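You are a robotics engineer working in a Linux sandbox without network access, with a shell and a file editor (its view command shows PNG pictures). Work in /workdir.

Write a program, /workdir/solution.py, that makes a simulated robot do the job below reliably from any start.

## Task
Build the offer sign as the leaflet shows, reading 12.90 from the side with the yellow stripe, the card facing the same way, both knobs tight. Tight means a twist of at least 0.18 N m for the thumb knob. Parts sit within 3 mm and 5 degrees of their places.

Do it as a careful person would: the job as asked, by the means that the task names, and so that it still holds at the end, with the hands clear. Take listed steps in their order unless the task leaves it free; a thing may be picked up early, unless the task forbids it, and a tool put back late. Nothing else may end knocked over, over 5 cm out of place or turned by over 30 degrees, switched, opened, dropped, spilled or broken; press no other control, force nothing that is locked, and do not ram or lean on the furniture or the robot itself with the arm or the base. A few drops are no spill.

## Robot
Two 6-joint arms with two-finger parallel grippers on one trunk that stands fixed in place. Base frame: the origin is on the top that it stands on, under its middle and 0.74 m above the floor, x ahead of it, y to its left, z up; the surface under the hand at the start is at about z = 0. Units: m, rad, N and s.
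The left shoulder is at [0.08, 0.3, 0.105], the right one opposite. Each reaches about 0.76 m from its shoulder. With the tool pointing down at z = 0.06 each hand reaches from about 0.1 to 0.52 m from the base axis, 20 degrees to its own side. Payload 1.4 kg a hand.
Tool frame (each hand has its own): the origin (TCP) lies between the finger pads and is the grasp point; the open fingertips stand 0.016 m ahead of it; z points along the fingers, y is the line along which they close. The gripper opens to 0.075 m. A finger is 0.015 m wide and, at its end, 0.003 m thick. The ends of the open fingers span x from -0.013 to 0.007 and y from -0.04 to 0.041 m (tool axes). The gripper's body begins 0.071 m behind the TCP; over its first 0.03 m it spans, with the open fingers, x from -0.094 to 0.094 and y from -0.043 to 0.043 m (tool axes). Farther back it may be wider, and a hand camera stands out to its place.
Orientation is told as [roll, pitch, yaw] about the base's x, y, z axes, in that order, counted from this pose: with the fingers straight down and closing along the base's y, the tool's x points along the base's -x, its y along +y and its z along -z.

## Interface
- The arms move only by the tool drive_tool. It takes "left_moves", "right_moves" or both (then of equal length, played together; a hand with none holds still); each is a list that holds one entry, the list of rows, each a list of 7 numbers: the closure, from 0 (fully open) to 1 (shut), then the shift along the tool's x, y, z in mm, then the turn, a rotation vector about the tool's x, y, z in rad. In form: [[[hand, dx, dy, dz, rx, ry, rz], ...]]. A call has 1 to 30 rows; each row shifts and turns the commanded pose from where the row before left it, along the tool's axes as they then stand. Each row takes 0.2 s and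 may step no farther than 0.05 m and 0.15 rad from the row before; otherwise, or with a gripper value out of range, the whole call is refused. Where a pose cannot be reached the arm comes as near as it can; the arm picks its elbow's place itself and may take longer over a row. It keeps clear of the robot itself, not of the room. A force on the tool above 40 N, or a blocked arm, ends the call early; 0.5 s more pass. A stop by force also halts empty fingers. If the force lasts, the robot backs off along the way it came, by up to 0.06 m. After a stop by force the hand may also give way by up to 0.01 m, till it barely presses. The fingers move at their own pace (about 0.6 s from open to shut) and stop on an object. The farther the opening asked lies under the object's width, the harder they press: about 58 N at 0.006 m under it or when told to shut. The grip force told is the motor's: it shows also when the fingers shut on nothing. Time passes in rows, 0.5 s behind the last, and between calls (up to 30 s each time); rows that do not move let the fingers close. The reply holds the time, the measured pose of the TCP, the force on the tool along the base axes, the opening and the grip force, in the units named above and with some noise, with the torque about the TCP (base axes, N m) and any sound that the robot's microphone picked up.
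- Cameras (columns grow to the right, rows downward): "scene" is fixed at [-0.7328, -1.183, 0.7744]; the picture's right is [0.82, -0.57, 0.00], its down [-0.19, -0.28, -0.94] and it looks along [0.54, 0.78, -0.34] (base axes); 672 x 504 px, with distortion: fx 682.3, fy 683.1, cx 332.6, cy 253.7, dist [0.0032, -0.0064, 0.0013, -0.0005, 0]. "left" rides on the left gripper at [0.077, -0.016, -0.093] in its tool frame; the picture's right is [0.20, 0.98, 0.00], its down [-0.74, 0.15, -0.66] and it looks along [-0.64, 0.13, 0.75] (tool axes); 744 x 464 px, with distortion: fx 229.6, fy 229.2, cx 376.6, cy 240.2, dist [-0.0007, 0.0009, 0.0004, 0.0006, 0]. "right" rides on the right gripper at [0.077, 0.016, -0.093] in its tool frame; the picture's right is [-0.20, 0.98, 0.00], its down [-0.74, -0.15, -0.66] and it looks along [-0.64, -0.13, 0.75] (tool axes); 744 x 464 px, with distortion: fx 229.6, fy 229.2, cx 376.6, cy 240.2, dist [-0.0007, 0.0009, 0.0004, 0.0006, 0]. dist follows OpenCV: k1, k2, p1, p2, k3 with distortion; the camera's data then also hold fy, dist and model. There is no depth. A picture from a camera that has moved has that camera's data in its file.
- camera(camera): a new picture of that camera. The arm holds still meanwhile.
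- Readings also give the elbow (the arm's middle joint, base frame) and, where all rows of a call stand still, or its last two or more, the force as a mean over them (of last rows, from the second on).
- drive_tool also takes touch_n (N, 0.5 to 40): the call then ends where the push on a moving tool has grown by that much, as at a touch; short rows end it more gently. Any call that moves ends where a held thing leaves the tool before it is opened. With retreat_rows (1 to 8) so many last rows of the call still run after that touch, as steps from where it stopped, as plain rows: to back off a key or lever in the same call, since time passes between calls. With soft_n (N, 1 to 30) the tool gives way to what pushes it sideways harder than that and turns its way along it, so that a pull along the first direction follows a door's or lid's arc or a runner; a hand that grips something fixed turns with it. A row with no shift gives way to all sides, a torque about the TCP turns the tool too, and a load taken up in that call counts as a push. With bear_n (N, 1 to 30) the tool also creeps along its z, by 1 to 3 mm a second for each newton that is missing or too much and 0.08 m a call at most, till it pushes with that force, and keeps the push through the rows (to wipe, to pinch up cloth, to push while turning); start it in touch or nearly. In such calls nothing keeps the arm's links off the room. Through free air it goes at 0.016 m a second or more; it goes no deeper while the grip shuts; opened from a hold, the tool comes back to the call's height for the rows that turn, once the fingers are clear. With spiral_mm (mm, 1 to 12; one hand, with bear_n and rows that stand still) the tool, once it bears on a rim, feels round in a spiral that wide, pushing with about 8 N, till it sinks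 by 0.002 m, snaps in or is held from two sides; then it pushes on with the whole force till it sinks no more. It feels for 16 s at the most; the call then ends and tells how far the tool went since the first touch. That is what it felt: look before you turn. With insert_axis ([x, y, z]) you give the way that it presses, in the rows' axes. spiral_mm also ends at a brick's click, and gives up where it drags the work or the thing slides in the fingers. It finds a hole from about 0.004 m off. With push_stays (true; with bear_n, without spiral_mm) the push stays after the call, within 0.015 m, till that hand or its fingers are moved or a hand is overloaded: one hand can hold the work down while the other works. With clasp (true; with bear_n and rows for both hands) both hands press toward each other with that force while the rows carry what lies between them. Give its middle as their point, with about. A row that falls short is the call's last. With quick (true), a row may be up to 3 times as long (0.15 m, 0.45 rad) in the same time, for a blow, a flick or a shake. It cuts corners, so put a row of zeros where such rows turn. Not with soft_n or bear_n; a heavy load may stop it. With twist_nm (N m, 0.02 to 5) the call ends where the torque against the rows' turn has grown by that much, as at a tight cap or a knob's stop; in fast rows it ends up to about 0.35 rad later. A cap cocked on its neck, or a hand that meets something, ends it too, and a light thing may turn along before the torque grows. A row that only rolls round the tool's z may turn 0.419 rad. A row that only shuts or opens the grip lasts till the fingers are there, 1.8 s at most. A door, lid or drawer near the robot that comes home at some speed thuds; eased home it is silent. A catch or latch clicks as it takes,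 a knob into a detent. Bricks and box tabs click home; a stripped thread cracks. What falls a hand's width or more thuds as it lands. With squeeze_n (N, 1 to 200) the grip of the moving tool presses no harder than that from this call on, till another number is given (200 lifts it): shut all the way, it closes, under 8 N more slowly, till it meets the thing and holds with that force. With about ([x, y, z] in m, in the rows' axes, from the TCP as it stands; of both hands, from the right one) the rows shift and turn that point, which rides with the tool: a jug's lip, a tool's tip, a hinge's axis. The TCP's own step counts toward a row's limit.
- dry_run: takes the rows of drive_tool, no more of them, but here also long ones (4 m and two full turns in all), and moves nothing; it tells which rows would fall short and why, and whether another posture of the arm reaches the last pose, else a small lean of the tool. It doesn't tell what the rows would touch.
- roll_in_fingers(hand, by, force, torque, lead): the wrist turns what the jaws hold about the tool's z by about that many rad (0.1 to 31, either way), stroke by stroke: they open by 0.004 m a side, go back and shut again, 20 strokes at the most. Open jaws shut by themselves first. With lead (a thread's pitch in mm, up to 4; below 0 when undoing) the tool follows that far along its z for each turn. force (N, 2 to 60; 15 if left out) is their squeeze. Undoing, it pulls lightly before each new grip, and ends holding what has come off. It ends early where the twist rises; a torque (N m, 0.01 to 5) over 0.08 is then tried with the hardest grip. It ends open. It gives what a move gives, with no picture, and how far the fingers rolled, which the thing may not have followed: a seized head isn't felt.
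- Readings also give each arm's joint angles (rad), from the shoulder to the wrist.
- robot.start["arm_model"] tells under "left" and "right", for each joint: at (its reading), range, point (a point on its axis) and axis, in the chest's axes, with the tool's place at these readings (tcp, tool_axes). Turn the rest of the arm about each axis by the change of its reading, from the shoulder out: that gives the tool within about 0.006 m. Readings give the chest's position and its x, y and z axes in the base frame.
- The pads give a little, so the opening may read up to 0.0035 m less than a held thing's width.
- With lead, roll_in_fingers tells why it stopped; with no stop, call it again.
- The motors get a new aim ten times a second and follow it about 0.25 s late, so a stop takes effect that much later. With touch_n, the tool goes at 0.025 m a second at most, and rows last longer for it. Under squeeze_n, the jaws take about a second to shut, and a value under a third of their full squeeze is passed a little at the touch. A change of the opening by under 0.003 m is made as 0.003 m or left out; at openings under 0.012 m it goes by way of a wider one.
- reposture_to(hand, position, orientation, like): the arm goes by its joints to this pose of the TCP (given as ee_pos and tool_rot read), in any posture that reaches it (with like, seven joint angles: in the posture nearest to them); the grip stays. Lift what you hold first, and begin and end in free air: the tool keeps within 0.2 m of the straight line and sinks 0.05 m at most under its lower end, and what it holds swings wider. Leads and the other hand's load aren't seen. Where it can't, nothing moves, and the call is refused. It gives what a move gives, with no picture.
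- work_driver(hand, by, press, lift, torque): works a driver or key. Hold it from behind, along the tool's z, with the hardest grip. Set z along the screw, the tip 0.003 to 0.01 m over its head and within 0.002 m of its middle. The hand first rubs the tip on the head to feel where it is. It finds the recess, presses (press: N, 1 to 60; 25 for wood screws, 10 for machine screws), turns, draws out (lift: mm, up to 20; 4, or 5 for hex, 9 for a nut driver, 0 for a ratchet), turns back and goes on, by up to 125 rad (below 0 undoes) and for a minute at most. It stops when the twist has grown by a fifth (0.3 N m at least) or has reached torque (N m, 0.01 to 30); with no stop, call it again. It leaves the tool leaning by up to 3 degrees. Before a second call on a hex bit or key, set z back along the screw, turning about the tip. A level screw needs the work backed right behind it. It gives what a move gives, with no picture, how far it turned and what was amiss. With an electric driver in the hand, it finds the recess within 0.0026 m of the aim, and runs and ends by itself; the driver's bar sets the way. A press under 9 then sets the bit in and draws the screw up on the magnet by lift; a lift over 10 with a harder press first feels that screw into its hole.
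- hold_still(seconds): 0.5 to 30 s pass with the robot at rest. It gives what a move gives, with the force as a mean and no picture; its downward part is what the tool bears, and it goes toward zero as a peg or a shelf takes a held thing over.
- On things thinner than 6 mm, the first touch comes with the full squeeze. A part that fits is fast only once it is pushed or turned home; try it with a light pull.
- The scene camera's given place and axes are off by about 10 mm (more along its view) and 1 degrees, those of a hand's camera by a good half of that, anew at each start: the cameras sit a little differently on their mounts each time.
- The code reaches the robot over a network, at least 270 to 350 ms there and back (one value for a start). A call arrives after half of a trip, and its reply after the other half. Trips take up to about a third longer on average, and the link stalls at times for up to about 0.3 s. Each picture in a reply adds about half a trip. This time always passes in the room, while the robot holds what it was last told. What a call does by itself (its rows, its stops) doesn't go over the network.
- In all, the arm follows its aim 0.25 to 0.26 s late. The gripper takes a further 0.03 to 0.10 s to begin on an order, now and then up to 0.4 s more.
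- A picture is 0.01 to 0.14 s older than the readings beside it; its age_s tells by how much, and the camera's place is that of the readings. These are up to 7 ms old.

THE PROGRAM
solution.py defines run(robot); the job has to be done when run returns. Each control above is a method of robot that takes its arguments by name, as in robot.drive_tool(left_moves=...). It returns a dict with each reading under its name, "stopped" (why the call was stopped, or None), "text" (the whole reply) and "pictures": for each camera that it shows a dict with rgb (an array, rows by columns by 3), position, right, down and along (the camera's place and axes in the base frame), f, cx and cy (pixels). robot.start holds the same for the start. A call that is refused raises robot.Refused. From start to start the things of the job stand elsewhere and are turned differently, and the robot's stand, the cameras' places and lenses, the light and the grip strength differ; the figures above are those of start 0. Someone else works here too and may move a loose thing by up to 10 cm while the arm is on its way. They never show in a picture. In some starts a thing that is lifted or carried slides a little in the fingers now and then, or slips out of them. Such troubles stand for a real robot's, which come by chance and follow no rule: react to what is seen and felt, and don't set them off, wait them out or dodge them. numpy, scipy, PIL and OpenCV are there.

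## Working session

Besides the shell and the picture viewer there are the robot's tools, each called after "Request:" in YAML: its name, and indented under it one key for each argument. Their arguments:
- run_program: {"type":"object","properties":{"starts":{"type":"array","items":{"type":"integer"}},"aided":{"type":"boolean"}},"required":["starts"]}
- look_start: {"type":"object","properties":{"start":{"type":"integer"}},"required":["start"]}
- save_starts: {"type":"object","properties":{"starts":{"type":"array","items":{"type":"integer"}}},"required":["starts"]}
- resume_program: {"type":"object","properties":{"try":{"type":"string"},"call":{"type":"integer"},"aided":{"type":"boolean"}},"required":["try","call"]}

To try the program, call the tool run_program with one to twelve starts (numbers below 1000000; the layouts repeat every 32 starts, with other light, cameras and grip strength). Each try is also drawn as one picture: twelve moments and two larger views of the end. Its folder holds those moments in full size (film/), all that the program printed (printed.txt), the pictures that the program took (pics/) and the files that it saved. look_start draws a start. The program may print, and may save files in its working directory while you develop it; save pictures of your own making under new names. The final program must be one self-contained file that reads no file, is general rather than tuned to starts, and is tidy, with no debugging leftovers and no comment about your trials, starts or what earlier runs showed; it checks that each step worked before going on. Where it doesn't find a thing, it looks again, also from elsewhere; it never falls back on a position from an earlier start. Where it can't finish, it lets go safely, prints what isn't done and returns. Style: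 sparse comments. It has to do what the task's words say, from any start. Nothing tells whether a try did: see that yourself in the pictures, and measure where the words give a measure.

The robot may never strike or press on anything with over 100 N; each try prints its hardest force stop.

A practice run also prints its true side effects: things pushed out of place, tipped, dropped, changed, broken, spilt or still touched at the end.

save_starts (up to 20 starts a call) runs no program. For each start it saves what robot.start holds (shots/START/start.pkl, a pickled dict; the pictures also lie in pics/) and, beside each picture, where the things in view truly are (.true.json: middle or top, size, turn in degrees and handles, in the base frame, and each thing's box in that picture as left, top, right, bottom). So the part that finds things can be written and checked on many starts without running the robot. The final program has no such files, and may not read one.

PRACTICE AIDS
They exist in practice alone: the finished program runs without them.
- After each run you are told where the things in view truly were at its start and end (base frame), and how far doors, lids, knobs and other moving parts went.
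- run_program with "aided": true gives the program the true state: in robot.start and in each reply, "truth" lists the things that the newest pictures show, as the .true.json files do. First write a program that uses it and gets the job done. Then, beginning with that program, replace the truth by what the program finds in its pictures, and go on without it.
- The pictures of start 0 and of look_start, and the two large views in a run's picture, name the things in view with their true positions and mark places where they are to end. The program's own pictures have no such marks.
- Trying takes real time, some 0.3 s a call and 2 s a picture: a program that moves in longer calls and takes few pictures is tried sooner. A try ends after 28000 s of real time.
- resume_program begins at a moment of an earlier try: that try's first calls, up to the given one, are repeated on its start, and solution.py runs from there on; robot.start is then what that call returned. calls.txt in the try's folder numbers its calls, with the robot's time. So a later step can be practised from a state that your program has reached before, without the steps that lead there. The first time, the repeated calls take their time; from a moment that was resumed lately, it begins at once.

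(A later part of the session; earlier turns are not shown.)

```bash
cd /workdir && cat dev/common.py dev/r_all.py dev/off.py dev/t5.py tools/ed.py; ls runs/029_start31; cat solution.py
```

```text
import pickle, time, io, os, sys, traceback
NAMES={'sign base':'base','post holder':'holder','sign post':'post','offer card':'card','thumb knob':'knob','offer sign leaflet':'leaflet'}
def tname(n): return NAMES.get(n,'tile' if n.endswith('tile') else n)
class Rec:
    """counts calls, keeps the truth"""
    def __init__(self, robot):
        self._r=robot; self.start=robot.start; self.Refused=robot.Refused; self.n=0; self.log=[]; self.truth={}; self.last=robot.start
        self._t(robot.start)
    def _t(self,r):
        for t in r.get('truth') or []:
            for k in [k for k,o in self.truth.items() if k[0]==t['name'] and (t['name'] not in('sign post','thumb knob') or np.linalg.norm(np.subtract(o['centre'],t['centre']))<0.02)]: del self.truth[k]
            self.truth[(t['name'],tuple(t['centre']))]=t
        if r.get('truth') is not None: self.now=r['truth']
    def __getattr__(self,n):
        f=getattr(self._r,n)
        def g(**kw):
            try: r=f(**kw)
            except self.Refused as e:
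                print('REFUSED',n,e);raise
            self.n+=1;self._t(r)
            if n!='camera': self.last=r
            if r.get('stopped'): print('STOP',self.n,r['stopped'])
            odd=[l for l in r.get('text','').split('\n') if any(w in l for w in('reach','sound','hear','short','clear of'))]
            if odd: print('ODD',self.n,odd)
            return r
        return g
def shapes():
    out={k:v for k,v in globals().items() if isinstance(v,Shape)};out.update({'T'+k:v for k,v in TILES.items()});return out
class Pk(pickle.Pickler):
    def persistent_id(self,o):
        if isinstance(o,Shape): return ('shape',[k for k,v in shapes().items() if v is o][0])
        if isinstance(o,Rec): return ('robot',0)
        if isinstance(o,type) and globals().get(o.__name__) is o and o.__module__==Shape.__module__: return ('cls',o.__name__)
        return None
class Upk(pickle.Unpickler):
    robot=None
    def persistent_load(self,p): return shapes()[p[1]] if p[0]=='shape' else globals()[p[1]] if p[0]=='cls' else self.robot
def dump(job,name,keep=None):
    j=copy.copy(job);j.pools={}
    def slim(p):
        p=copy.copy(p)
        for k in('colours','free','window'): p.__dict__.pop(k,None)
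        return p
    j.pictures=[slim(p) for p in (job.pictures if keep is None else job.pictures[-keep:])];j.windows={a:slim(p) for a,p in job.windows.items()}
    j.truth=list(job.drive.robot.truth.values());j.call=job.drive.robot.n
    with open(name,'wb') as f: Pk(f).dump(j)
def restore(name,robot=None):
    u=Upk(open(name,'rb'));u.robot=robot;j=u.load();j.pools={a:posture_pool(a) for a in j.arms}
    if robot is not None: robot.n=j.call;j.drive.take(robot.start)
    return j
def tpose(t): return frame(t['centre'],rot(2,np.radians(t['yaw'])))
def same(x,t):
    n=tname(t['name'])
    return x.name==n or n=='tile' and len(x.name)==6 and x.name[:5]=='tile '
def compare(job,truth):
    tb=[t for t in truth if t['name']=='sign base'][0];G=tpose(tb)@inv(job.base.T);out=[]
    for t in truth:
        c=[x for x in job.things if same(x,t)]
        if not c: continue
        c=[x for x in c if x.T is not None]
        if not c: out.append((t['name'],None));continue
        x=min(c,key=lambda x:norm(pos(G@x.pose())-t['centre']));P=G@x.pose()
        out.append((t['name'],(pos(P)-t['centre'])/MM,np.degrees(wrap(yaw_of(P)-np.radians(t['yaw']))),x))
    return out
def faults(job,truth):
    bad=[]
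    for n,e,*r in compare(job,truth):
        if e is None or norm(e)>(4 if 'leaf' not in n else 45): bad.append((n,None if e is None else np.round(e).tolist()))
        elif tname(n)=='tile' and len(r[1].name)==6 and MARK[n.split()[1]] in PRICE and (r[1].name[-1]!=MARK[n.split()[1]] or abs(r[0])>12): bad.append((n,r[1].name,round(r[0])))
        elif tname(n)=='card' and abs(r[0])>12: bad.append((n,round(r[0])))
    return bad
LOOKS=[];JOB=[None];TILT=[0];LOG=[None]
def say(*a):
    if LOG[0] is None: LOG[0]=open('log.txt','w')
    print(*a,file=LOG[0],flush=True)
def r1(v,k=1000): return np.round(np.asarray(v,float)*k,1).tolist()
def truth_of(job,thing):
    """true pose (yaw only) in the belief's frame, from the newest reply that listed it"""
    rob=job.drive.robot;tr=list(rob.truth.values());tb=[t for t in tr if t['name']=='sign base']
    if not tb: return None
    G=job.base.T@inv(tpose(tb[0]));P=thing.pose()
    c=[t for t in getattr(rob,'now',[]) if same(thing,t)]
    if not c: return None
    t=min(c,key=lambda t:norm(pos(G@tpose(t))-pos(P)));T=G@tpose(t);TILT[0]=t.get('tilt')
    return T if norm(pos(T)-pos(P))<0.05 else None
def note(what,val,thing):
    job=JOB[0]
    if job is None: return print(what,val)
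    s='%4d %s %s'%(job.drive.robot.n,what,np.round(val,4) if val is not None else None)
    if thing is not None and thing.T is not None:
        B=inv(job.base.T);P=B@thing.pose();T=truth_of(job,thing)
        s+=' %s bel %s tilt %s yaw %.1f'%(thing.name,r1(pos(P)+[0,0,.018]),r1(P[:2,2]),np.degrees(yaw_of(P)))
        if T is not None: s+=' err %s %.1f t%s'%(r1(pos(P)-pos(B@T)),np.degrees(wrap(yaw_of(P)-yaw_of(B@T),QUARTER)),TILT[0])
        if T is not None and thing.arm: s+=' hand %s'%r1(apply(inv(thing.arm.tool()),pos(T)))
    if what=='both': LOOKS.append((job.drive.robot.n,truth_of(job,thing),TILT[0]));pickle.dump(LOOKS,open('truths.pkl','wb'))
    say(s)
def resume(path,robot,cls):
    robot=Rec(robot);job=restore(path,robot);job.__class__=cls;JOB[0]=job
    for t in job.truth: robot.truth[(t['name'],tuple(t['centre']))]=t
    return robot,job
def fix_gauge(job):
    job.correct(np.eye(len(job.cov))[job.base.slots],1e10*np.eye(6),np.zeros(6))
MARK=dict(one='1',two='2',nine='9',zero='0',three='3',six='6',point='.')
def true_tiles(job):
    tr=list(job.drive.robot.truth.values());G=job.base.T@inv(tpose([t for t in tr if t['name']=='sign base'][0]));out={}
    for t in tr:
        if tname(t['name'])=='tile':
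            m=MARK[t['name'].split()[1]];T=G@tpose(t);x=min(job.tiles,key=lambda x:norm(pos(x.T)-pos(T)));x.shape=TILES[m];job.put(x,T);out[m]=x
    return out
def install(job,thing,seats):
    for _ in range(4):
        plan=job.plan(thing,seats);arm,seat=plan.arm,plan.seat;t=seat.poses()[-1]@plan.grasp
        say('PLAN',thing.name,arm.name,round(plan.cost,2),'w',plan.width,'final',seat.final,'tilt',int(np.degrees(np.arccos(-t[2,2]))*np.sign(t[2,0]+1e-9)),r1(apply(plan.grasp,TIP)))
        job.fetch(thing,plan)
        if seat.final:
            job.hover(arm,seat);job.lower(arm,seat);job.release(arm,seat.bearer.T@seat.local);note('watched',job.look(job.other(arm))[thing],thing);return
        job.go(arm,arm.solve(seat.poses()[0]@inv(thing.T)));note('over',job.look(arm)[thing],thing)
        job.drive.line(arm,shifted(seat.poses()[-1],-0.002*EZ)@inv(thing.T),push=0);note('set',None,thing)
        job.release(arm,seat.poses()[-1]);job.put(thing,seat.poses()[-1]);note('again',job.look(arm)[thing],thing)
def keep(job,arm,thing):
    """state before a look with both cameras, for offline tests"""
    if JOB[0] is None or not hasattr(job.drive.robot,'n'): return
    j=copy.copy(job);j.pools={};j.pictures=[];j.windows={};j.call=job.drive.robot.n;j.truth=list(job.drive.robot.truth.values());j.focus=arm,thing
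    with open('looks.pkl','ab') as f: Pk(f).dump(j)
def drive_steps(job,robot,first=0):
    t0=time.process_time();steps=job.steps()
    try:
        for k,(name,step) in enumerate(steps):
            if k<first: continue
            say('=====',name,'call',robot.n,'cpu',round(time.process_time()-t0),'clock',robot.last.get('clock'))
            step();dump(job,'s%d.pkl'%k,None if k==0 else 3)
            if k==0: print('BAD',faults(job,list(robot.truth.values())))
        print('DONE')
    except Exception as e:
        print('FAILED in',name,repr(e));say(traceback.format_exc());dump(job,'fail.pkl')
    try: job.clear_hands()
    except Exception as e: print('clear',repr(e));say(traceback.format_exc())
    import resource
    print('cpu',round(time.process_time()-t0),'calls',robot.n,'rss',resource.getrusage(0).ru_maxrss//1024)
def run(robot):
    robot=Rec(robot);job=JOB[0]=Builder(robot);drive_steps(job,robot)
import sys;sys.path.insert(0,'/workdir/tools');sys.path.insert(0,'/workdir/dev')
import build;build.load(['/workdir/dev/common.py'])
from sol import *
import sol,pickle,time,glob
from mont import mont
def draw(p,items,k=1,boxes=[],flip=True):
    im=cv2.resize(np.ascontiguousarray(p.rgb[...,::-1].astype(np.uint8)),None,fx=k,fy=k,interpolation=cv2.INTER_CUBIC)
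    for shape,T in items:
        o=Outline(p,shape,T,boxes)
        if not len(o.points): continue
        u,n,J=o.project(T);d,w=o.nearest_edges(u,n,2)
        for ui,di,wi in zip(u,d,w):
            x,y=np.round((ui+.5)*k-.5).astype(int);c=(255,0,0) if wi==0 else (0,255,0) if abs(di)<.8 else (255,0,255)
            if k>1: cv2.circle(im,(int(x),int(y)),1,c,-1)
            else: im[y:y+2,x:x+2]=c
    return im[::-1,::-1].copy() if flip else im
def cmap(p):
    pal=np.array([(255,0,0),(255,255,255),(0,0,255),(0,255,255),(0,255,0),(0,100,200),(0,0,0)],np.float32)
    return (np.clip(np.moveaxis(p.colours,0,-1).astype(np.float32).clip(0,40)/40@pal,0,255)*(.3+.7*p.free[...,None])).astype(np.uint8)[::-1,::-1].copy()
def crop(p,point,size=60,k=5,items=[],gamma=1):
    u=p.pixels(apply(inv(p.pose()),point));im=draw(p,items,k,flip=False)
    im=cv2.getRectSubPix(im,(size*k,size*k),tuple(((u+.5)*k).tolist()))[::-1,::-1].copy()
    return (255*(im/255.)**gamma).astype(np.uint8)
def latest(s,name='survey.pkl'): return sorted(glob.glob(f'/workdir/runs/*_start{s}/{name}'))[-1]
def lines(p,items,k,point,size):
    """zoomed crop with thin model edges"""
    u0=p.pixels(apply(inv(p.pose()),point));M=np.array([[k,0,size*k/2-k*u0[0]],[0,k,size*k/2-k*u0[1]]])
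    im=cv2.warpAffine(np.ascontiguousarray(p.rgb[...,::-1]),M,(size*k,size*k),flags=cv2.INTER_CUBIC)
    for shape,T in items:
        o=Outline(p,shape,T,[])
        if len(o.points):
            for u in o.project(T)[0]: cv2.circle(im,tuple(np.round((M@np.r_[u,1])*4).astype(int).tolist()),5,(0,255,0) if shape is not BASE else (255,0,255),-1,cv2.LINE_AA,2)
    return im[::-1,::-1].copy()
def sheet(ims,n,name='a'):
    ims=list(ims)
    while len(ims)%n: ims.append(ims[0]*0)
    cv2.imwrite(f'/workdir/view/{name}.png',np.vstack([np.hstack(ims[k:k+n]) for k in range(0,len(ims),n)]))
SH={'base':BASE,'holder':HOLDER,'card':CARD,'post':POST,'knob':KNOB,'tile rail':TILE_RAIL,'card rail':CARD_RAIL,'top rail':TOP_RAIL,'leaflet':LEAFLET}
def true_items(job):
    G=job.base.T@inv(tpose([t for t in job.truth if t['name']=='sign base'][0]));out=[]
    for t in job.truth:
        n=tname(t['name']);T=G@tpose(t)
        if n=='tile': out.append((TILES[MARK[t['name'].split()[1]]],T))
        elif n=='leaflet': out.append((LEAFLET,T@frame((0,-0.0295,0),LEAFLET_LEAN)))
        elif n in SH: out.append((SH[n],T))
    return out
sol.Dev=sol.Reader
import json
def load_pic(job,d,n,gap=0.075):
    arm=job.arms[n.endswith('right')];s=json.load(open(f'/workdir/runs/{d}/pics/{n}.json'));s['rgb']=cv2.imread(f'/workdir/runs/{d}/pics/{n}.png')[...,::-1].copy()
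    arm.q=joint_angles(shifted(camera_told(s)@job.drive.tool_from_camera[arm],-arm.home));arm.gap=gap;arm.way=np.zeros(6)
    return Picture(arm,job.arms,s)
import os
def pic_names(d):
    """call number -> picture name"""
    calls=[int(l.split()[0]) for l in open(f'/workdir/runs/{d}/calls.txt') if l.split() and l.split()[0].isdigit() and l.split()[-1]=='camera']
    pics=sorted([f[:-4] for f in os.listdir(f'/workdir/runs/{d}/pics') if f.endswith('png') and not f.startswith('000')],key=lambda f:int(f.split('_')[0]))
    return dict(zip(calls,pics[-len(calls):]))
def raw(d,call): 
    return cv2.imread(f'/workdir/runs/{d}/pics/{pic_names(d)[call]}.png')[::-1,::-1].copy()
def looks(run):
    f=open(f'/workdir/runs/{run}/looks.pkl','rb');out={}
    while True:
        try: j=Upk(f).load()
        except EOFError: return out
        out[j.call]=j
def tightest(j,arm,tool,gap,skip,n=3):
    q=arm.solve(tool[None]);c,r=arm.balls(q,gap);out=[]
    for t in j.known():
        if t in skip: continue
        g=gaps_to_boxes(c,r,t.boxes())[0];k=g.argmin()
        if g[k]<.02: out.append((round(g[k]*1000,1),t.name,r1(apply(inv(tool),c[0,k])),round(r[k]*1000,1)))
    return sorted(out)[:n]
from off import *
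run='028_start31';L=looks(run);j=L[577];names=pic_names(run);arm,t=j.focus;goal=arm.q.copy();six=[x for x in j.tiles if x.name=='tile 6'][0]
j.pools={a:posture_pool(a) for a in j.arms};j.arms[1].q=mirrored(j.arms[1],PARK)
for c in (565,571):
    load_pic(j,run,names[c],.0132);print(c,tightest(j,arm,arm.tool(),.0132,[t]))
arm.goal=arm.q.copy();arm.closure=1
for k in range(3):
    t0=time.time();path=[arm.q]+j.route(arm,goal);q=np.linspace(path[0],path[1],200)
    cs,r=arm.balls(q,.0132);g=gaps_to_boxes(cs,r,six.boxes()).min(1);d=norm(pos(arm.tool(q))-pos(arm.tool()))
    print(len(path),'%.1fs'%(time.time()-t0),[(int(1000*a),int(1000*b)) for a,b in zip(d[:60:5],g[:60:5])])
def _p(p): return p if '/' in p else __import__('glob').glob('/workdir/src/'+p+'*.py')[0]
def sub(p,a,b,new):
    p=_p(p);s=open(p).read();assert s.count(a)==1,(p,a,s.count(a));i=s.index(a);j=s.index(b,i+1) if b else len(s);open(p,'w').write(s[:i]+new+s[j:])
def rep(p,a,b,n=1):
    p=_p(p);s=open(p).read();assert s.count(a)==n,(p,a,s.count(a));open(p,'w').write(s.replace(a,b))
calls.txt
film.png
printed.txt
solution.py
def run(robot):
    r=robot.camera(camera='scene')
    print([(t['centre'],t.get('tilt')) for t in r['truth'] if 'six' in t['name']], robot.start.get('left_joint angles'), robot.start.get('right_joint angles'))
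```

```bash
cd /workdir && python tools/build.py dev/common.py dev/r_all.py && awk '$1>=540 && $1<=600' runs/028_start31/log.txt | cut -c1-200; sed -n '566,580p' runs/028_start31/calls.txt | cut -c1-220; ls runs/028_start31; cat dev/when.py
```

```text
 541 down 0.010 -0.0005 tile 1 bel [-69.1, -0.1, 82.5] tilt [6.2, -4.5] yaw 0.1 err [-0.1, -1.1, 1.5] 1.1 t1 hand [17.1, -0.8, 19.9]
 545 down 0.010 -0.0027 tile 1 bel [-61.0, -1.2, 80.3] tilt [-4.7, 4.4] yaw 0.2 err [-0.0, -1.2, 1.3] 1.2 t0 hand [16.9, -0.9, 19.8]
 546 down 0.000 0.0061 tile 1 bel [-64.0, 0.7, 79.1] tilt [9.1, -4.5] yaw 0.2 err [0.0, -1.3, 1.1] 1.2 t1 hand [16.7, -1.0, 19.7]
 547  wiggled 0.0028 tile 1 bel [-63.2, -2.1, 75.8] tilt [3.2, -3.2] yaw 0.7 err [-1.2, -3.1, 1.8] 0.7 t1 hand [18.1, -2.8, 19.5]
 551 both [0.84 0.85] tile 1 bel [-63.3, 0.8, 72.9] tilt [5.1, 0.3] yaw 0.1 err [-0.3, -0.2, -0.1] 1.1 t0
 552 plan [3.3967 1.     0.     0.    ] tile 0 bel [352.6, -109.7, 24.9] tilt [-2.9, 0.4] yaw -39.4 err [3.6, -0.7, -0.1] 0.6 t0
 561 check [ 0.8 -1. ] tile 0 bel [352.3, -109.7, 24.9] tilt [-3.4, 0.6] yaw -39.3 err [3.3, -0.7, -0.1] 0.7 t0
 563 check [0.8654 1.    ] tile 0 bel [352.0, -109.8, 25.0] tilt [-3.9, 0.5] yaw -39.3 err [3.0, -0.8, 0.0] 0.7 t0
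 565 at 0.7544 tile 0 bel [351.9, -109.8, 25.0] tilt [-3.9, 0.6] yaw -39.2 err [2.9, -0.8, 0.0] 0.8 t0
 569 gap 0.0132
 571 lifted 0.7179 tile 0 bel [348.3, -112.3, 48.5] tilt [20.0, -1.4] yaw -39.2 err [2.3, -1.3, 0.5] -0.2 t1 hand [11.0, -0.4, 29.2]
 574 watch 2.6638
 579 both [0.9394 0.75  ] tile 0 bel [-368.3, 74.3, 74.9] tilt [18.7, -26.2] yaw 116.5 err [-1.3, 0.3, -0.1] -0.5 t2 hand [9.9, -1.1, 29.0]
 584 check [0.7759 0.9559 0.6818] tile 0 bel [-370.8, 79.9, 25.0] tilt [0.0, -0.1] yaw 117.0 err [-1.8, -0.1, 0.0] -0.0 t0
 584 plan [0.857 1.    1.    0.   ] tile 0 bel [-370.8, 79.9, 25.0] tilt [0.0, -0.1] yaw 117.0 err [-1.8, -0.1, 0.0] -0.0 t0
 590 check [0.75   0.9524 0.6111] tile 0 bel [-371.0, 80.1, 25.0] tilt [0.1, -0.1] yaw 117.1 err [-2.0, 0.1, -0.0] 0.1 t0
 592 check [0.8361 0.9595 0.7   ] tile 0 bel [-371.0, 80.0, 25.0] tilt [0.1, 0.1] yaw 117.1 err [-2.0, 0.0, -0.0] 0.1 t0
 594 at 0.8939 tile 0 bel [-371.0, 80.0, 25.0] tilt [0.3, 0.4] yaw 117.2 err [-2.0, 0.0, -0.0] 0.2 t0
 597 gap 0.0132
 599 lifted 0.9574 tile 0 bel [-371.2, 80.7, 52.6] tilt [-8.3, 18.1] yaw 117.2 err [-1.2, 1.7, -0.4] 0.2 t1 hand [16.9, -0.2, 12.2]
566 1270.3 s drive_tool
567 1271.8 s drive_tool
568 1273.3 s drive_tool
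569 1275.9 s drive_tool
570 1278.8 s drive_tool
571 1279.2 s camera
572 1281.1 s reposture_to
573 1288.0 s drive_tool
574 1289.8 s drive_tool
575 1291.5 s reposture_to
576 1298.3 s drive_tool
577 1301.5 s drive_tool
578 1301.9 s camera
579 1302.5 s camera
580 1304.6 s drive_tool
calls.txt
film.png
log.txt
looks.pkl
printed.txt
s0.pkl
s1.pkl
s2.pkl
s3.pkl
s4.pkl
s5.pkl
s6.pkl
s7.pkl
s8.pkl
solution.py
truths.pkl
from off import *
run,name=sys.argv[1:3];last=None
for c,j in looks(run).items():
    t=[(x['centre'],x.get('tilt')) for x in j.truth if name in x['name']]
    if t!=last: print(c,j.focus[0].name,j.focus[1].name,t[-2:]);last=t
```

```bash
cd /workdir && export OMP_NUM_THREADS=1 && cat > dev/t5.py <<'EOF'
from off import *
run='028_start31';L=looks(run);j=L[577];arm,t=j.focus;goal=arm.q.copy();six=[x for x in j.tiles if x.name=='tile 6'][0]
j.pools={a:posture_pool(a) for a in j.arms};j.arms[1].q=mirrored(j.arms[1],PARK)
P=j.base.T@frame(np.array([348.3,-112.3,48.5-18])*MM,rot(2,np.radians(-39.2)))
arm.q=arm.solve(P@inv(t.T));arm.goal=arm.q.copy();arm.closure=1
print(arm.name,arm.q,pos(arm.tool()),pos(six.T),'feet',gap_to_feet(arm,arm.q[None]),'room',j.clearance(arm,arm.q[None],.0132,j.obstacles([t]),j.load_of(arm)))
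print(tightest(j,arm,arm.tool(),.0132,[t]))
for k in range(4):
    t0=time.time();path=[arm.q]+j.route(arm,goal);q=np.vstack([np.linspace(a,b,100) for a,b in zip(path,path[1:])])
    cs,r=arm.balls(q,.0132);g=gaps_to_boxes(cs,r,six.boxes()).min(1);gl=gaps_to_boxes(apply(arm.tool(q),j.load_of(arm)),0,six.boxes()).min(1);d=norm(pos(arm.tool(q))-pos(arm.tool()))
    print(len(path),'%.1fs'%(time.time()-t0),'min',g.min(),gl.min(),d[gl.argmin()])
EOF
python dev/t5.py
```

```text
left [-1.2579  0.9206  0.8643  0.7283 -0.7433 -0.749 ] [ 0.1477 -0.2827  0.0739] [ 0.2347 -0.23    0.025 ] feet [-0.0229] room [-0.0229]
[]
3 0.5s min 0.03454709350061575 0.004218753792547735 0.0956645729880281
3 0.5s min 0.03398955425224717 -0.0010377061131769602 0.09480107477294039
3 0.5s min 0.03390495412179727 -0.0009697886310708545 0.09656647004649464
3 0.3s min 0.017940130957965456 0.00681113570771632 0.1024310217598748
```

```bash
cd /workdir && export OMP_NUM_THREADS=1 && python - <<'EOF'
import sys;sys.path.insert(0,'tools')
from ed import *
sub('h_','    def clearance(self, arm, q, gap, boxes','    def load_of','''    def gaps(self, arm, q, gap, groups, load=None, working=False, alone=False):
        """For each posture the gaps to groups of boxes, the table, the arm itself, the arms' feet and the other arm.

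        load is a carried thing's points in the tool's frame. At work the fingers' gaps count
        for more than they are. Alone, the other arm is taken to be parked.
        """
        if not len(q):
            return np.zeros((0, len(groups) + 4))
        if len(q) > 400:
            gap = np.broadcast_to(gap, len(q))
            return np.vstack([self.gaps(arm, q[k], gap[k], groups, load, working, alone)
                              for k in np.array_split(np.arange(len(q)), len(q) // 300 + 1)])
        centres, radii = arm.balls(q, gap)
        fingers = 2 * len(FINGER)
        radii = radii + np.r_[np.zeros(fingers + len(PALM)), np.full(LIMB_BALLS, 0.006)]
        upper, upper_radii = centres[:, -LIMB_BALLS:][:, :4], radii[-LIMB_BALLS:][:4]
        hand = np.arange(len(radii) - LIMB_BALLS)
        if load is not None:
            centres = np.concatenate([apply(arm.tool(q), load), centres], 1)
            radii, hand = np.r_[np.zeros(len(load)), radii], np.arange(len(hand) + len(load))
        rest = np.r_[hand, len(hand) + np.arange(2, LIMB_BALLS)]
        deft = working * (rest < fingers)
        columns = [(gaps_to_boxes(centres[:, rest], radii[rest], boxes) * (1 + 1.2 * deft)).min(1) for boxes in groups]
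        columns += [((centres[:, rest, 2] - radii[rest]) * (1 + 5 * deft)).min(1),
                    gaps_to_balls(centres[:, hand[::3]], radii[hand[::3]], upper, upper_radii).min(1),
                    0.02 + gap_to_feet(arm, q) / 3 if working else gap_to_feet(arm, q),
                    self.gap_to_arm(self.other(arm), centres, radii, alone)]
        return np.stack(columns, 1)

    def gap_to_arm(self, arm, centres, radii, parked):
        balls, sizes = arm.balls(mirrored(arm, PARK) if parked else arm.q, arm.gap)
        near = ((centres > balls.min(0) - 0.14) & (centres < balls.max(0) + 0.14)).all(-1).any(1)
        gaps, kept = np.full(len(centres), ROOMY), np.r_[0:2 * len(FINGER):4, 2 * len(FINGER):len(sizes)]
        balls, sizes = balls[kept], sizes[kept]
        if arm.held and not parked:
            carried = apply(arm.tool(), self.load_of(arm))[::2]
            balls, sizes = np.vstack([balls, carried]), np.r_[sizes, np.zeros(len(carried))]
        gaps[near] = gaps_to_balls(centres[near], radii, balls, sizes).min(1) - 0.015
        return gaps

    def clearance(self, arm, q, gap, boxes, load=None, working=False, alone=False):
        return self.gaps(arm, q, gap, [boxes], load, working, alone).min(1)

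''')
sub('h_','        clear = partial(self.clearance, arm, gap=max','        def lengths(a, b)','''        gaps = partial(self.gaps, arm, gap=max(arm.gap, FULL_GAP * (1 - arm.closure)), load=load)
        if not within_limits(goal, 0):
            raise Trouble(f"out of the {arm.name} arm's reach")
        if gaps(ends, groups=[[LOW_THINGS]])[:, 0].min() > 0.014:
            boxes.append(LOW_THINGS)
        # Near an end the way may be as narrow as it is there, but only toward what makes it narrow.
        kinds = [3, 1] @ np.digitize(gaps(ends, groups=[[box] for box in boxes])[:, :len(boxes)], [0.012, 0.028])
        groups = [list(itertools.compress(boxes, kinds == kind)) for kind in set(kinds)]
        room = gaps(ends, groups=groups)

''')
rep('h_','''            blocked = clear(q) < np.minimum((room + 0.15 * lengths(q, ends)).min(1) - 0.002, margin)
''','''            needed = np.minimum((room + 0.15 * lengths(q, ends)[..., None]).min(1) - 0.002, margin)
            blocked = (gaps(q, groups=groups) < needed).any(1)
''')
rep('h_','''            gaps = lengths(nodes[-30:], others)
            k = gaps.min(1).argsort()[:6]
            pairs = np.c_[k + len(nodes) - len(gaps), gaps.argmin(1)[k]]
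''','''            apart = lengths(nodes[-30:], others)
            k = apart.min(1).argsort()[:6]
            pairs = np.c_[k + len(nodes) - len(apart), apart.argmin(1)[k]]
''')
rep('h_','''            gaps = lengths(targets, nodes)
            parents = gaps.argmin(1)
            steps = (targets - nodes[parents]) * np.minimum(0.15 / (gaps.min(1) + 1e-6), 1)[:, None]
''','''            apart = lengths(targets, nodes)
            parents = apart.argmin(1)
            steps = (targets - nodes[parents]) * np.minimum(0.15 / (apart.min(1) + 1e-6), 1)[:, None]
''')
EOF
python dev/t5.py
```

```text
left [-1.2579  0.9206  0.8643  0.7283 -0.7433 -0.749 ] [ 0.1477 -0.2827  0.0739] [ 0.2347 -0.23    0.025 ] feet [-0.0229] room [-0.0229]
[]
3 0.7s min 0.03454709350061575 0.035 0.0018159525550669848
3 0.9s min 0.03454709350061575 0.028438216794700343 0.09816591059034077
3 1.2s min 0.03454709350061575 0.035 0.0018159525550669848
3 1.2s min 0.03454709350061575 0.035 0.0018159525550669848
```

```bash
cd /workdir && export OMP_NUM_THREADS=1 && cat > dev/routes.py <<'EOF'
from off import *
pools=None;n=0;ts=[]
for run in sys.argv[1:]:
    for c,j in list(looks(run).items())[::3]:
        pools=pools or [posture_pool(a) for a in j.arms];j.pools=dict(zip(j.arms,pools))
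        arm,t=j.focus
        for a in (j.other(arm),arm):
            a.goal=a.q.copy();t0=time.time()
            try: p=j.route(a,mirrored(a,PARK));a.q=mirrored(a,PARK)
            except Trouble as e: print(run,c,t.name,a.name,a is arm,e)
            ts.append(time.time()-t0)
print(len(ts),np.percentile(ts,[50,90,99,100]))
EOF
timeout 560 python dev/routes.py 028_start27 028_start28 028_start31 028_start36 & timeout 560 python dev/routes.py 028_start38 028_start29 028_start54 028_start55; wait
```

```text
170 [0.0521 0.4663 2.2269 5.012 ]
180 [0.0409 0.68   3.5468 4.5861]
```

```bash
cd /workdir && grep -n "trouble\|found\|rake\|=====\|plan" runs/028_start36/log.txt | cut -c1-190 | head -90
```

```text
1:===== finding the parts call 3 cpu 0 clock 2.7
20:===== drawing far parts nearer call 117 cpu 53 clock 310.2
21: 117 plan None top rail bel [-311.0, 342.2, 5.9] tilt [-0.0, -0.3] yaw 44.3 err [-2.0, 1.2, -0.1] -0.7 t0
22: 117 rake left [ 0.7134 -0.6372  0.11    0.    ] top rail bel [-311.0, 342.2, 5.9] tilt [-0.0, -0.3] yaw 44.3 err [-2.0, 1.2, -0.1] -0.7 t0
30: 147 found None top rail bel [-266.9, 299.4, 6.0] tilt [-0.3, -0.3] yaw 70.4 err [0.1, 2.4, 0.0] -0.6 t0
31: 147 plan None top rail bel [-266.9, 299.4, 6.0] tilt [-0.3, -0.3] yaw 70.4 err [0.1, 2.4, 0.0] -0.6 t0
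32: 147 rake left [ 0.2464 -0.887   0.11    0.    ] top rail bel [-266.9, 299.4, 6.0] tilt [-0.3, -0.3] yaw 70.4 err [0.1, 2.4, 0.0] -0.6 t0
40: 175 found None top rail bel [-229.4, 235.0, 6.0] tilt [0.1, -0.1] yaw -106.9 err [-1.4, 1.0, -6.0] 0.1 t90
41:===== the posts call 175 cpu 72 clock 465.4
42: 175 plan [0.2189 1.     1.     0.    ] post bel [-46.6, 90.3, 90.4] tilt [2.0, 2.9] yaw -2.1 err [0.4, 0.3, -0.6] -0.1 t0
55: 206 plan [0.2477 1.     1.     0.    ] post bel [13.5, 88.5, 90.6] tilt [1.4, 1.6] yaw -2.0 err [0.5, 0.5, -0.4] 0.0 t0
68:===== the tile rail call 242 cpu 81 clock 609.3
69: 242 plan [2.0443 1.     1.     0.035 ] tile rail bel [-270.3, -197.0, 6.9] tilt [0.2, 0.0] yaw 7.6 err [-1.3, -1.0, -0.1] -0.4 t0
86:===== the price call 284 cpu 87 clock 706.5
87: 285 plan [0.089 1.    1.    0.   ] tile . bel [330.3, -148.3, 24.8] tilt [-1.5, 4.1] yaw -154.6 err [2.3, -1.3, -0.2] 1.4 t0
101: 328 plan [5.0245 1.     0.     0.    ] tile 2 bel [105.6, -117.4, 25.2] tilt [1.8, 5.0] yaw 166.8 err [0.6, -0.4, 0.2] -0.2 t0
110: 356 plan [1.7404 1.     1.     0.    ] tile 2 bel [237.9, 48.1, 25.0] tilt [-0.0, 0.0] yaw 164.5 err [0.9, 0.1, 0.0] 0.5 t0
124: 398 plan [0.4513 1.     1.     0.    ] tile 9 bel [355.3, -88.7, 25.0] tilt [-0.9, 1.4] yaw -154.3 err [2.3, -0.7, 0.0] -0.3 t0
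137: 433 plan [0.9697 1.     1.     0.    ] tile 1 bel [358.1, -2.6, 25.2] tilt [-0.8, -0.9] yaw -72.8 err [2.1, 0.4, 0.2] 0.2 t0
151: 475 plan [0.8389 1.     1.     0.    ] tile 0 bel [147.3, 155.6, 25.0] tilt [-1.4, -4.2] yaw -45.8 err [1.3, 0.6, 0.0] -0.8 t0
165:===== the card rail call 530 cpu 120 clock 1252.8
166: 530 plan [1.2493 1.     1.     0.015 ] card rail bel [-370.0, 75.1, 10.0] tilt [3.1, 0.3] yaw 162.6 err [-2.0, 0.1, -0.0] -0.4 t0
181:===== the card call 567 cpu 124 clock 1327.0
182: 567 plan [0.0848 1.     1.     0.    ] card bel [-15.6, 133.3, 43.0] tilt [1.1, 3.5] yaw -1.7 err [-0.6, 0.3, 0.0] 0.3 t0
185: 575 trouble: the top rail is not where it was None card bel [-15.6, 133.4, 43.0] tilt [1.2, 3.5] yaw -1.7 err [-0.6, 0.4, -0.0] 0.3 t0
188: 593 found None top rail bel [-229.3, 234.8, 12.0] tilt [958.4, -285.4] yaw 73.4 err [-1.3, 0.8, -0.0] 0.4 t90
189: 593 plan [0.23 1.   1.   0.  ] card bel [-15.6, 133.4, 43.0] tilt [1.1, 3.4] yaw -1.7 err [-0.6, 0.4, -0.0] 0.3 t0
203: 621 trouble: the card does not go in None card bel [-1.3, 0.4, 144.5] tilt [15.3, -14.2] yaw -0.2 err [3.7, 0.4, 1.5] -0.2 t1 hand [32.5, 0.3, 6.3]
212:===== the top rail call 649 cpu 138 clock 1519.1
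213: 649 plan None top rail bel [-229.3, 234.9, 11.6] tilt [958.6, -284.6] yaw 73.5 err [-1.3, 0.9, -0.4] 0.5 t90
214: 649 rake left [ 0.7144 -0.9211  0.11    1.    ] top rail bel [-229.3, 234.9, 11.6] tilt [958.6, -284.6] yaw 73.5 err [-1.3, 0.9, -0.4] 0.5 t90
223: 676 found None top rail bel [-196.9, 200.5, 12.0] tilt [970.9, -239.7] yaw 76.1 err [-0.9, 0.5, -0.0] 0.1 t90
224: 676 plan None top rail bel [-196.9, 200.5, 12.0] tilt [970.9, -239.7] yaw 76.1 err [-0.9, 0.5, -0.0] 0.1 t90
225: 676 rake left [ 1.2216 -0.8473  0.11    1.    ] top rail bel [-196.9, 200.5, 12.0] tilt [970.9, -239.7] yaw 76.1 err [-0.9, 0.5, -0.0] 0.1 t90
235: 716 found None top rail bel [-179.6, 122.5, 5.9] tilt [0.2, 0.5] yaw 69.5
236: 716 plan [0.8872 1.     1.     0.    ] top rail bel [-179.6, 122.5, 5.9] tilt [0.2, 0.5] yaw 69.5
242: 732 trouble: the top rail is not where it was None top rail bel [-118.7, 137.3, 114.3] tilt [241.5, -16.7] yaw 56.6
243: 732 trouble: the top rail is not where it was None top rail bel [-118.7, 137.3, 114.3] tilt [241.5, -16.7] yaw 56.6
246: 752 found None top rail bel [-153.5, 134.4, 5.9] tilt [0.3, 0.3] yaw 47.8 err [-0.5, 0.4, -0.1] -0.2 t180
247: 752 plan [0.9249 1.     1.     0.    ] top rail bel [-153.5, 134.4, 5.9] tilt [0.3, 0.3] yaw 47.8 err [-0.5, 0.4, -0.1] -0.2 t180
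262: 787 trouble: the top rail does not go in None top rail bel [-0.3, 2.1, 173.9] tilt [4.2, -17.0] yaw 0.0 err [-1.3, 0.1, 0.9] 0.0 t180 hand [30.2, 0.0, 4.2]
273: 813 trouble: the top rail does not go in None top rail bel [0.5, 1.6, 174.3] tilt [11.7, -12.8] yaw -0.3 err [-0.5, 0.6, 1.3] -0.3 t180 hand [29.6, 0.4, 4.5]
284: 840 trouble: the top rail does not go in None top rail bel [-0.7, 0.7, 173.8] tilt [2.1, -18.1] yaw 0.3 err [-0.7, 0.7, 0.8] -0.7 t180 hand [29.5, 0.6, 3.7]
296: 862 trouble: the top rail does not go in None top rail bel [-0.4, 0.6, 173.8] tilt [9.6, -4.8] yaw 0.4 err [-1.4, 0.6, 0.8] 0.4 t180 hand [29.5, 0.5, 3.6]
301: 880 plan [0.6785 1.     1.     0.    ] top rail bel [-78.1, -91.1, 6.0] tilt [-0.5, 0.0] yaw 1.7
307: 896 trouble: the top rail is not where it was None top rail bel [-73.1, -63.7, 196.2] tilt [215.4, -130.4] yaw -15.9
308: 896 trouble: the top rail is not where it was None top rail bel [-73.1, -63.7, 196.2] tilt [215.4, -130.4] yaw -15.9
311: 917 found None top rail bel [-114.7, -62.3, 6.0] tilt [1.5, -0.3] yaw 174.0 err [0.3, -0.3, 0.0] 0.0 t0
312: 917 plan [0.7891 1.     1.     0.    ] top rail bel [-114.7, -62.3, 6.0] tilt [1.5, -0.3] yaw 174.0 err [0.3, -0.3, 0.0] 0.0 t0
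327:===== the knobs call 961 cpu 198 clock 2274.1
328: 961 plan [0.8661 1.     1.     0.    ] knob bel [-150.5, 48.1, 10.0] tilt [-6.1, 0.2] yaw -33.9 err [-0.5, 1.1, 0.0] 19.1 t0
390:1135 plan [0.5848 1.     1.     0.    ] knob bel [3.3, -136.7, 10.0] tilt [-4.9, -8.5] yaw -37.3 err [0.3, -0.7, 0.0] -15.3 t0
```

```bash
cd /workdir && sed -n '20,41p;213,312p' runs/028_start36/log.txt | cut -c1-175 | grep -v wiggled; grep -v "^$" runs/028_start36/printed.txt | cut -c1-200 | head -20
```

```text
===== drawing far parts nearer call 117 cpu 53 clock 310.2
 117 plan None top rail bel [-311.0, 342.2, 5.9] tilt [-0.0, -0.3] yaw 44.3 err [-2.0, 1.2, -0.1] -0.7 t0
 117 rake left [ 0.7134 -0.6372  0.11    0.    ] top rail bel [-311.0, 342.2, 5.9] tilt [-0.0, -0.3] yaw 44.3 err [-2.0, 1.2, -0.1] -0.7 t0
 121 check [0.7321] top rail bel [-311.2, 342.1, 5.9] tilt [0.2, -0.1] yaw 44.4 err [-2.2, 1.1, -0.1] -0.6 t0
 123 check [0.7561] top rail bel [-311.2, 342.1, 5.9] tilt [0.3, -0.1] yaw 44.4 err [-2.2, 1.1, -0.1] -0.6 t0
 124 landed [-82.2   5.9  10.6] top rail bel [-311.2, 342.1, 5.9] tilt [0.3, -0.1] yaw 44.4 err [-2.2, 1.1, -0.1] -0.6 t0
 125 dragged [-82.4   5.7   8.6] top rail bel [-311.2, 342.1, 5.9] tilt [0.3, -0.1] yaw 44.4 err [-2.2, 1.1, -0.1] -0.6 t0
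 127 dragged [-75.3 -98.1   9.1] top rail bel [-311.2, 342.1, 5.9] tilt [0.3, -0.1] yaw 44.4
 147 guess 0.0357
 147 hit top rail [0.542 0.715 0.006] 0.8968
 147 found None top rail bel [-266.9, 299.4, 6.0] tilt [-0.3, -0.3] yaw 70.4 err [0.1, 2.4, 0.0] -0.6 t0
 147 plan None top rail bel [-266.9, 299.4, 6.0] tilt [-0.3, -0.3] yaw 70.4 err [0.1, 2.4, 0.0] -0.6 t0
 147 rake left [ 0.2464 -0.887   0.11    0.    ] top rail bel [-266.9, 299.4, 6.0] tilt [-0.3, -0.3] yaw 70.4 err [0.1, 2.4, 0.0] -0.6 t0
 151 check [0.7308 0.746 ] top rail bel [-267.9, 299.5, 6.0] tilt [-0.4, -1.0] yaw 70.3 err [-0.9, 2.5, 0.0] -0.7 t0
 153 check [ 0.7143 -1.    ] top rail bel [-267.4, 299.2, 6.0] tilt [-0.5, -0.7] yaw 70.3 err [-0.4, 2.2, -0.0] 0.3 t0
 154 landed [-79.7   5.6   7.5] top rail bel [-267.4, 299.2, 6.0] tilt [-0.5, -0.7] yaw 70.3 err [-0.4, -1.8, -0.0] 0.3 t0
 155 dragged [-81.2   5.8   5.5] top rail bel [-267.4, 299.2, 6.0] tilt [-0.5, -0.7] yaw 70.3 err [-0.4, -1.8, -0.0] 0.3 t0
 157 dragged [-145.   -86.9   -4.6] top rail bel [-267.4, 299.2, 6.0] tilt [-0.5, -0.7] yaw 70.3
 175 guess 0.0871
 175 hit top rail [0.478 0.677 0.006] 0.4785
 175 found None top rail bel [-229.4, 235.0, 6.0] tilt [0.1, -0.1] yaw -106.9 err [-1.4, 1.0, -6.0] 0.1 t90
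===== the posts call 175 cpu 72 clock 465.4
 649 plan None top rail bel [-229.3, 234.9, 11.6] tilt [958.6, -284.6] yaw 73.5 err [-1.3, 0.9, -0.4] 0.5 t90
 649 rake left [ 0.7144 -0.9211  0.11    1.    ] top rail bel [-229.3, 234.9, 11.6] tilt [958.6, -284.6] yaw 73.5 err [-1.3, 0.9, -0.4] 0.5 t90
 656 check [0.9783 0.5161] top rail bel [-229.3, 234.8, 11.7] tilt [958.7, -284.4] yaw 73.5 err [-1.3, 0.8, -0.3] 0.5 t90
 658 check [0.7027 0.5152] top rail bel [-229.2, 234.8, 11.7] tilt [958.8, -284.2] yaw 73.5 err [-1.2, 0.8, -0.3] 0.5 t90
 659 landed [-80.5  15.5  -5.6] top rail bel [-229.2, 234.8, 11.7] tilt [958.8, -284.2] yaw 73.5 err [-1.2, 0.8, -0.3] 0.5 t90
 660 dragged [-79.   13.4  -3.3] top rail bel [-229.2, 234.8, 11.7] tilt [958.8, -284.2] yaw 73.5 err [-1.2, 0.8, -0.3] 0.5 t90
 662 dragged [-133.1   -4.7  108.7] top rail bel [-229.2, 234.8, 11.7] tilt [958.8, -284.2] yaw 73.5 err [-33.2, 34.8, -0.3] -2.5 t90
 676 guess 0.3379
 676 hit top rail [0.441 0.644 0.012] 0.6917
 676 hit knob [0.323 0.642 0.01 ] 0.6091
 676 found None top rail bel [-196.9, 200.5, 12.0] tilt [970.9, -239.7] yaw 76.1 err [-0.9, 0.5, -0.0] 0.1 t90
 676 plan None top rail bel [-196.9, 200.5, 12.0] tilt [970.9, -239.7] yaw 76.1 err [-0.9, 0.5, -0.0] 0.1 t90
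 676 rake left [ 1.2216 -0.8473  0.11    1.    ] top rail bel [-196.9, 200.5, 12.0] tilt [970.9, -239.7] yaw 76.1 err [-0.9, 0.5, -0.0] 0.1 t90
 680 check [ 0.7963 -1.     -1.    ] top rail bel [-197.1, 200.5, 12.0] tilt [970.8, -240.1] yaw 76.1 err [-1.1, 0.5, -0.0] 0.1 t90
 682 check [ 0.9492 -1.     -1.    ] top rail bel [-197.3, 200.8, 12.0] tilt [971.0, -239.0] yaw 76.2 err [-1.3, 0.8, -0.0] 0.2 t90
 683 landed [88.5 17.  -3.7] top rail bel [-197.3, 200.8, 12.0] tilt [971.0, -239.0] yaw 76.2 err [-1.3, 0.8, -0.0] 0.2 t90
 684 dragged [87.8 15.4 -3. ] top rail bel [-197.3, 200.8, 12.0] tilt [971.0, -239.0] yaw 76.2 err [-1.3, 0.8, -0.0] 0.2 t90
 686 dragged [-5.4  3.6 62.6] top rail bel [-197.3, 200.8, 12.0] tilt [971.0, -239.0] yaw 76.2
 705 guess 0.335
 705 hit top rail [0.365 0.627 0.006] 0.6121
 716 guess 0
 716 hit knob [0.307 0.615 0.01 ] 0.4113
 716 found None top rail bel [-179.6, 122.5, 5.9] tilt [0.2, 0.5] yaw 69.5
 716 plan [0.8872 1.     1.     0.    ] top rail bel [-179.6, 122.5, 5.9] tilt [0.2, 0.5] yaw 69.5
 720 check [0.9831 0.8346 0.6   ] top rail bel [-179.7, 122.5, 5.9] tilt [0.1, 0.3] yaw 69.5
 722 check [0.9333 0.9438 0.7857] top rail bel [-179.6, 122.6, 6.0] tilt [0.1, 0.5] yaw 69.5
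 724 at 0.9412 top rail bel [-179.6, 122.6, 5.9] tilt [-0.1, 0.5] yaw 69.5
 727 gap 0.023
 729 lifted 1.0 top rail bel [-175.0, 121.9, 21.3] tilt [-32.3, 33.9] yaw 69.2 err [-0.0, 1.9, -1.7] 0.2 t178 hand [1.7, -0.7, 15.8]
 732 trouble: the top rail is not where it was None top rail bel [-118.7, 137.3, 114.3] tilt [241.5, -16.7] yaw 56.6
 732 trouble: the top rail is not where it was None top rail bel [-118.7, 137.3, 114.3] tilt [241.5, -16.7] yaw 56.6
 752 guess 0.5237
 752 hit top rail [0.376 0.6   0.006] 0.6814
 752 found None top rail bel [-153.5, 134.4, 5.9] tilt [0.3, 0.3] yaw 47.8 err [-0.5, 0.4, -0.1] -0.2 t180
 752 plan [0.9249 1.     1.     0.    ] top rail bel [-153.5, 134.4, 5.9] tilt [0.3, 0.3] yaw 47.8 err [-0.5, 0.4, -0.1] -0.2 t180
 756 check [0.7818 0.9792 0.8   ] top rail bel [-153.1, 134.4, 5.9] tilt [-0.1, -0.1] yaw 47.8 err [-0.1, 0.4, -0.1] -0.2 t180
 758 check [0.7458 0.9492 0.8286] top rail bel [-153.2, 134.3, 5.9] tilt [-0.1, -0.2] yaw 47.8 err [-0.2, 0.3, -0.1] -0.2 t180
 760 at 0.8525 top rail bel [-153.4, 134.2, 5.9] tilt [-0.3, -0.3] yaw 47.7 err [-0.4, 0.2, -0.1] -0.3 t180
 764 gap 0.023
 766 lifted 0.9737 top rail bel [-153.0, 132.0, 29.7] tilt [-9.5, 11.7] yaw 47.6 err [-1.0, -1.0, -0.3] -0.4 t179 hand [29.8, 0.1, 3.9]
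 768 watch 2.4432
 773 both [0.6102 0.8158] top rail bel [2.5, 3.0, 223.2] tilt [-5.2, -11.9] yaw -0.2 err [-0.5, 1.0, 2.2] -0.2 t180 hand [30.2, 0.7, 4.8]
 776 both [0.9167 0.95  ] top rail bel [-1.0, 1.0, 196.9] tilt [-1.9, -4.6] yaw 0.1 err [-1.0, 0.0, 1.9] 0.1 t179 hand [30.5, -0.2, 5.1]
 782 both [0.9167 0.925 ] top rail bel [-0.5, -0.4, 196.9] tilt [-0.3, -0.6] yaw -0.1 err [-1.5, 0.6, 1.9] -0.1 t179 hand [30.7, 0.5, 5.0]
 783 down 0.015 0.0 top rail bel [0.0, -0.7, 183.0] tilt [-0.9, 4.3] yaw -0.2 err [-1.0, 0.3, 2.0] -0.2 t179 hand [30.3, 0.2, 5.4]
 784 down 0.000 0.0062 top rail bel [0.5, 1.3, 174.2] tilt [6.9, -24.1] yaw -0.1 err [-1.5, 0.3, 1.2] -0.1 t179 hand [30.4, 0.2, 4.4]
 787 trouble: the top rail does not go in None top rail bel [-0.3, 2.1, 173.9] tilt [4.2, -17.0] yaw 0.0 err [-1.3, 0.1, 0.9] 0.0 t180 hand [30.2, 0.0, 4.2]
 790 both [0.9167 0.95  ] top rail bel [0.1, 1.5, 195.2] tilt [-15.5, -4.7] yaw 0.1 err [-0.9, 0.5, 1.2] 0.1 t179 hand [29.4, 0.4, 4.7]
 794 watch 2.4094
 799 both [0.6061 0.9231] top rail bel [0.7, -1.4, 222.2] tilt [3.0, 1.5] yaw 0.3 err [0.7, 0.6, 2.2] 0.3 t179 hand [29.4, 0.1, 5.0]
 802 both [0.84   0.9231] top rail bel [-0.8, 0.1, 197.2] tilt [3.8, 0.2] yaw 0.2 err [0.2, 0.1, 2.2] 0.2 t179 hand [29.7, -0.3, 5.3]
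 808 both [0.875 1.   ] top rail bel [-0.3, -0.2, 196.7] tilt [-3.0, -0.0] yaw -0.2 err [-0.3, 0.8, 1.7] -0.2 t179 hand [29.7, 0.6, 4.9]
 809 down 0.015 -0.0002 top rail bel [-1.7, -0.4, 182.8] tilt [-2.3, 3.1] yaw -0.0 err [-0.7, 0.6, 1.8] -0.0 t179 hand [30.0, 0.4, 4.9]
 810 down 0.000 0.0062 top rail bel [0.0, 0.6, 174.2] tilt [12.7, -25.4] yaw 0.1 err [-1.0, 0.6, 1.2] 0.1 t179 hand [30.1, 0.5, 4.2]
 813 trouble: the top rail does not go in None top rail bel [0.5, 1.6, 174.3] tilt [11.7, -12.8] yaw -0.3 err [-0.5, 0.6, 1.3] -0.3 t180 hand [29.6, 0.4, 4.5]
 816 both [0.875 0.95 ] top rail bel [0.2, 1.7, 196.7] tilt [-6.6, -8.3] yaw -0.1 err [-0.8, 0.7, 1.7] -0.1 t180 hand [29.5, 0.3, 4.5]
 820 watch 2.3832
 825 both [0.5692 0.875 ] top rail bel [1.1, -0.7, 222.2] tilt [4.2, 1.5] yaw 0.1 err [0.1, 0.3, 2.2] 0.1 t179 hand [29.7, -0.2, 4.5]
 828 both [0.875 1.   ] top rail bel [0.8, -0.3, 196.2] tilt [0.4, -1.4] yaw -0.4 err [-0.2, 0.7, 2.2] -0.4 t179 hand [29.9, 0.4, 4.9]
 835 both [0.875 0.95 ] top rail bel [-0.3, -0.5, 196.7] tilt [-4.9, 2.0] yaw -0.1 err [-1.3, 0.5, 1.7] -0.1 t179 hand [30.4, 0.3, 4.3]
 836 down 0.015 0.0002 top rail bel [-0.3, -0.0, 183.2] tilt [0.7, 3.0] yaw -0.2 err [-0.3, 1.0, 1.2] -0.2 t179 hand [29.3, 0.8, 4.2]
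 837 down 0.000 0.0064 top rail bel [1.2, 1.7, 174.4] tilt [7.8, -24.8] yaw -0.4 err [-0.8, 0.7, 1.4] -0.4 t179 hand [29.8, 0.6, 4.2]
 840 trouble: the top rail does not go in None top rail bel [-0.7, 0.7, 173.8] tilt [2.1, -18.1] yaw 0.3 err [-0.7, 0.7, 0.8] -0.7 t180 hand [29.5, 0.6, 3.7]
 843 both [0.84  0.975] top rail bel [-1.5, 0.0, 198.0] tilt [-11.9, -14.5] yaw 0.5 err [-1.5, 0.0, 1.0] -0.5 t180 hand [29.6, -0.1, 3.5]
 847 watch 2.3816
 852 both [0.5538 1.    ] top rail bel [-0.0, -1.7, 221.7] tilt [11.0, 5.0] yaw 0.0 err [-0.0, 0.3, 0.7] 0.0 t179 hand [29.4, 0.4, 4.2]
 855 both [0.875 1.   ] top rail bel [0.0, 0.5, 198.1] tilt [-11.0, -1.0] yaw -0.1 err [-1.0, -0.5, 1.1] -0.1 t179 hand [29.2, -0.6, 4.1]
 856 down 0.015 0.0077 top rail bel [1.0, -0.7, 190.7] tilt [7.3, -14.4] yaw -0.1 err [-2.0, 0.3, 0.7] -0.1 t180 hand [30.0, 0.2, 3.3]
 859 down 0.000 0.0056 top rail bel [-0.4, -0.3, 173.6] tilt [12.1, -14.9] yaw 0.1 err [-1.4, 0.7, 0.6] 0.1 t180 hand [29.4, 0.6, 3.4]
 862 trouble: the top rail does not go in None top rail bel [-0.4, 0.6, 173.8] tilt [9.6, -4.8] yaw 0.4 err [-1.4, 0.6, 0.8] 0.4 t180 hand [29.5, 0.5, 3.6]
 865 both [0.88   0.9756] top rail bel [0.6, -0.3, 198.7] tilt [-11.6, -2.1] yaw 0.4 err [-1.4, 0.7, 1.7] 0.4 t179 hand [29.6, 0.5, 3.8]
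 870 watch 1.1734
 875 both [0.7907 0.9744] top rail bel [-77.5, -91.6, 53.7] tilt [8.7, -5.1] yaw 1.6 err [-2.5, -0.6, 0.7] -0.4 t179 hand [30.7, -0.6, 2.8]
 880 check [ 0.9375 -1.      0.5556] top rail bel [-78.1, -91.1, 6.0] tilt [-0.5, 0.0] yaw 1.7
 880 plan [0.6785 1.     1.     0.    ] top rail bel [-78.1, -91.1, 6.0] tilt [-0.5, 0.0] yaw 1.7
 886 check [ 0.9388 -1.     -1.    ] top rail bel [-77.9, -91.1, 6.0] tilt [-0.7, 0.0] yaw 1.7
 888 check [ 0.9074 -1.     -1.    ] top rail bel [-78.2, -91.1, 6.1] tilt [-1.2, 0.1] yaw 1.6
 890 at 0.8519 top rail bel [-78.3, -91.1, 6.1] tilt [-1.8, 0.1] yaw 1.7
 891 gap 0.023
 893 lifted 0.9722 top rail bel [-79.5, -91.3, 33.2] tilt [-10.8, -0.5] yaw 1.8 err [-3.5, -0.3, 0.2] -0.2 t180 hand [52.6, -0.3, -7.1]
 896 trouble: the top rail is not where it was None top rail bel [-73.1, -63.7, 196.2] tilt [215.4, -130.4] yaw -15.9
 896 trouble: the top rail is not where it was None top rail bel [-73.1, -63.7, 196.2] tilt [215.4, -130.4] yaw -15.9
 917 guess 0.4877
 917 hit top rail [0.179 0.563 0.006] 0.7574
 917 found None top rail bel [-114.7, -62.3, 6.0] tilt [1.5, -0.3] yaw 174.0 err [0.3, -0.3, 0.0] 0.0 t0
 917 plan [0.7891 1.     1.     0.    ] top rail bel [-114.7, -62.3, 6.0] tilt [1.5, -0.3] yaw 174.0 err [0.3, -0.3, 0.0] 0.0 t0
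BAD []
ODD 285 ['left hand would fall short: row 7, 8, 9, 10, 11, 12 (row 7: the arm would meet the other arm; short by 0.038 m and 0.314 rad; another posture of the arm reaches the last pose)']
ODD 328 ['every row is in reach']
STOP 731 stopped in row 7 (left hand): the held thing left the tool; the commanded pose is now the measured one
STOP 895 stopped in row 7 (left hand): the held thing left the tool; the commanded pose is now the measured one
ODD 1135 ['every row is in reach']
DONE
cpu 219 calls 1344 rss 531
```

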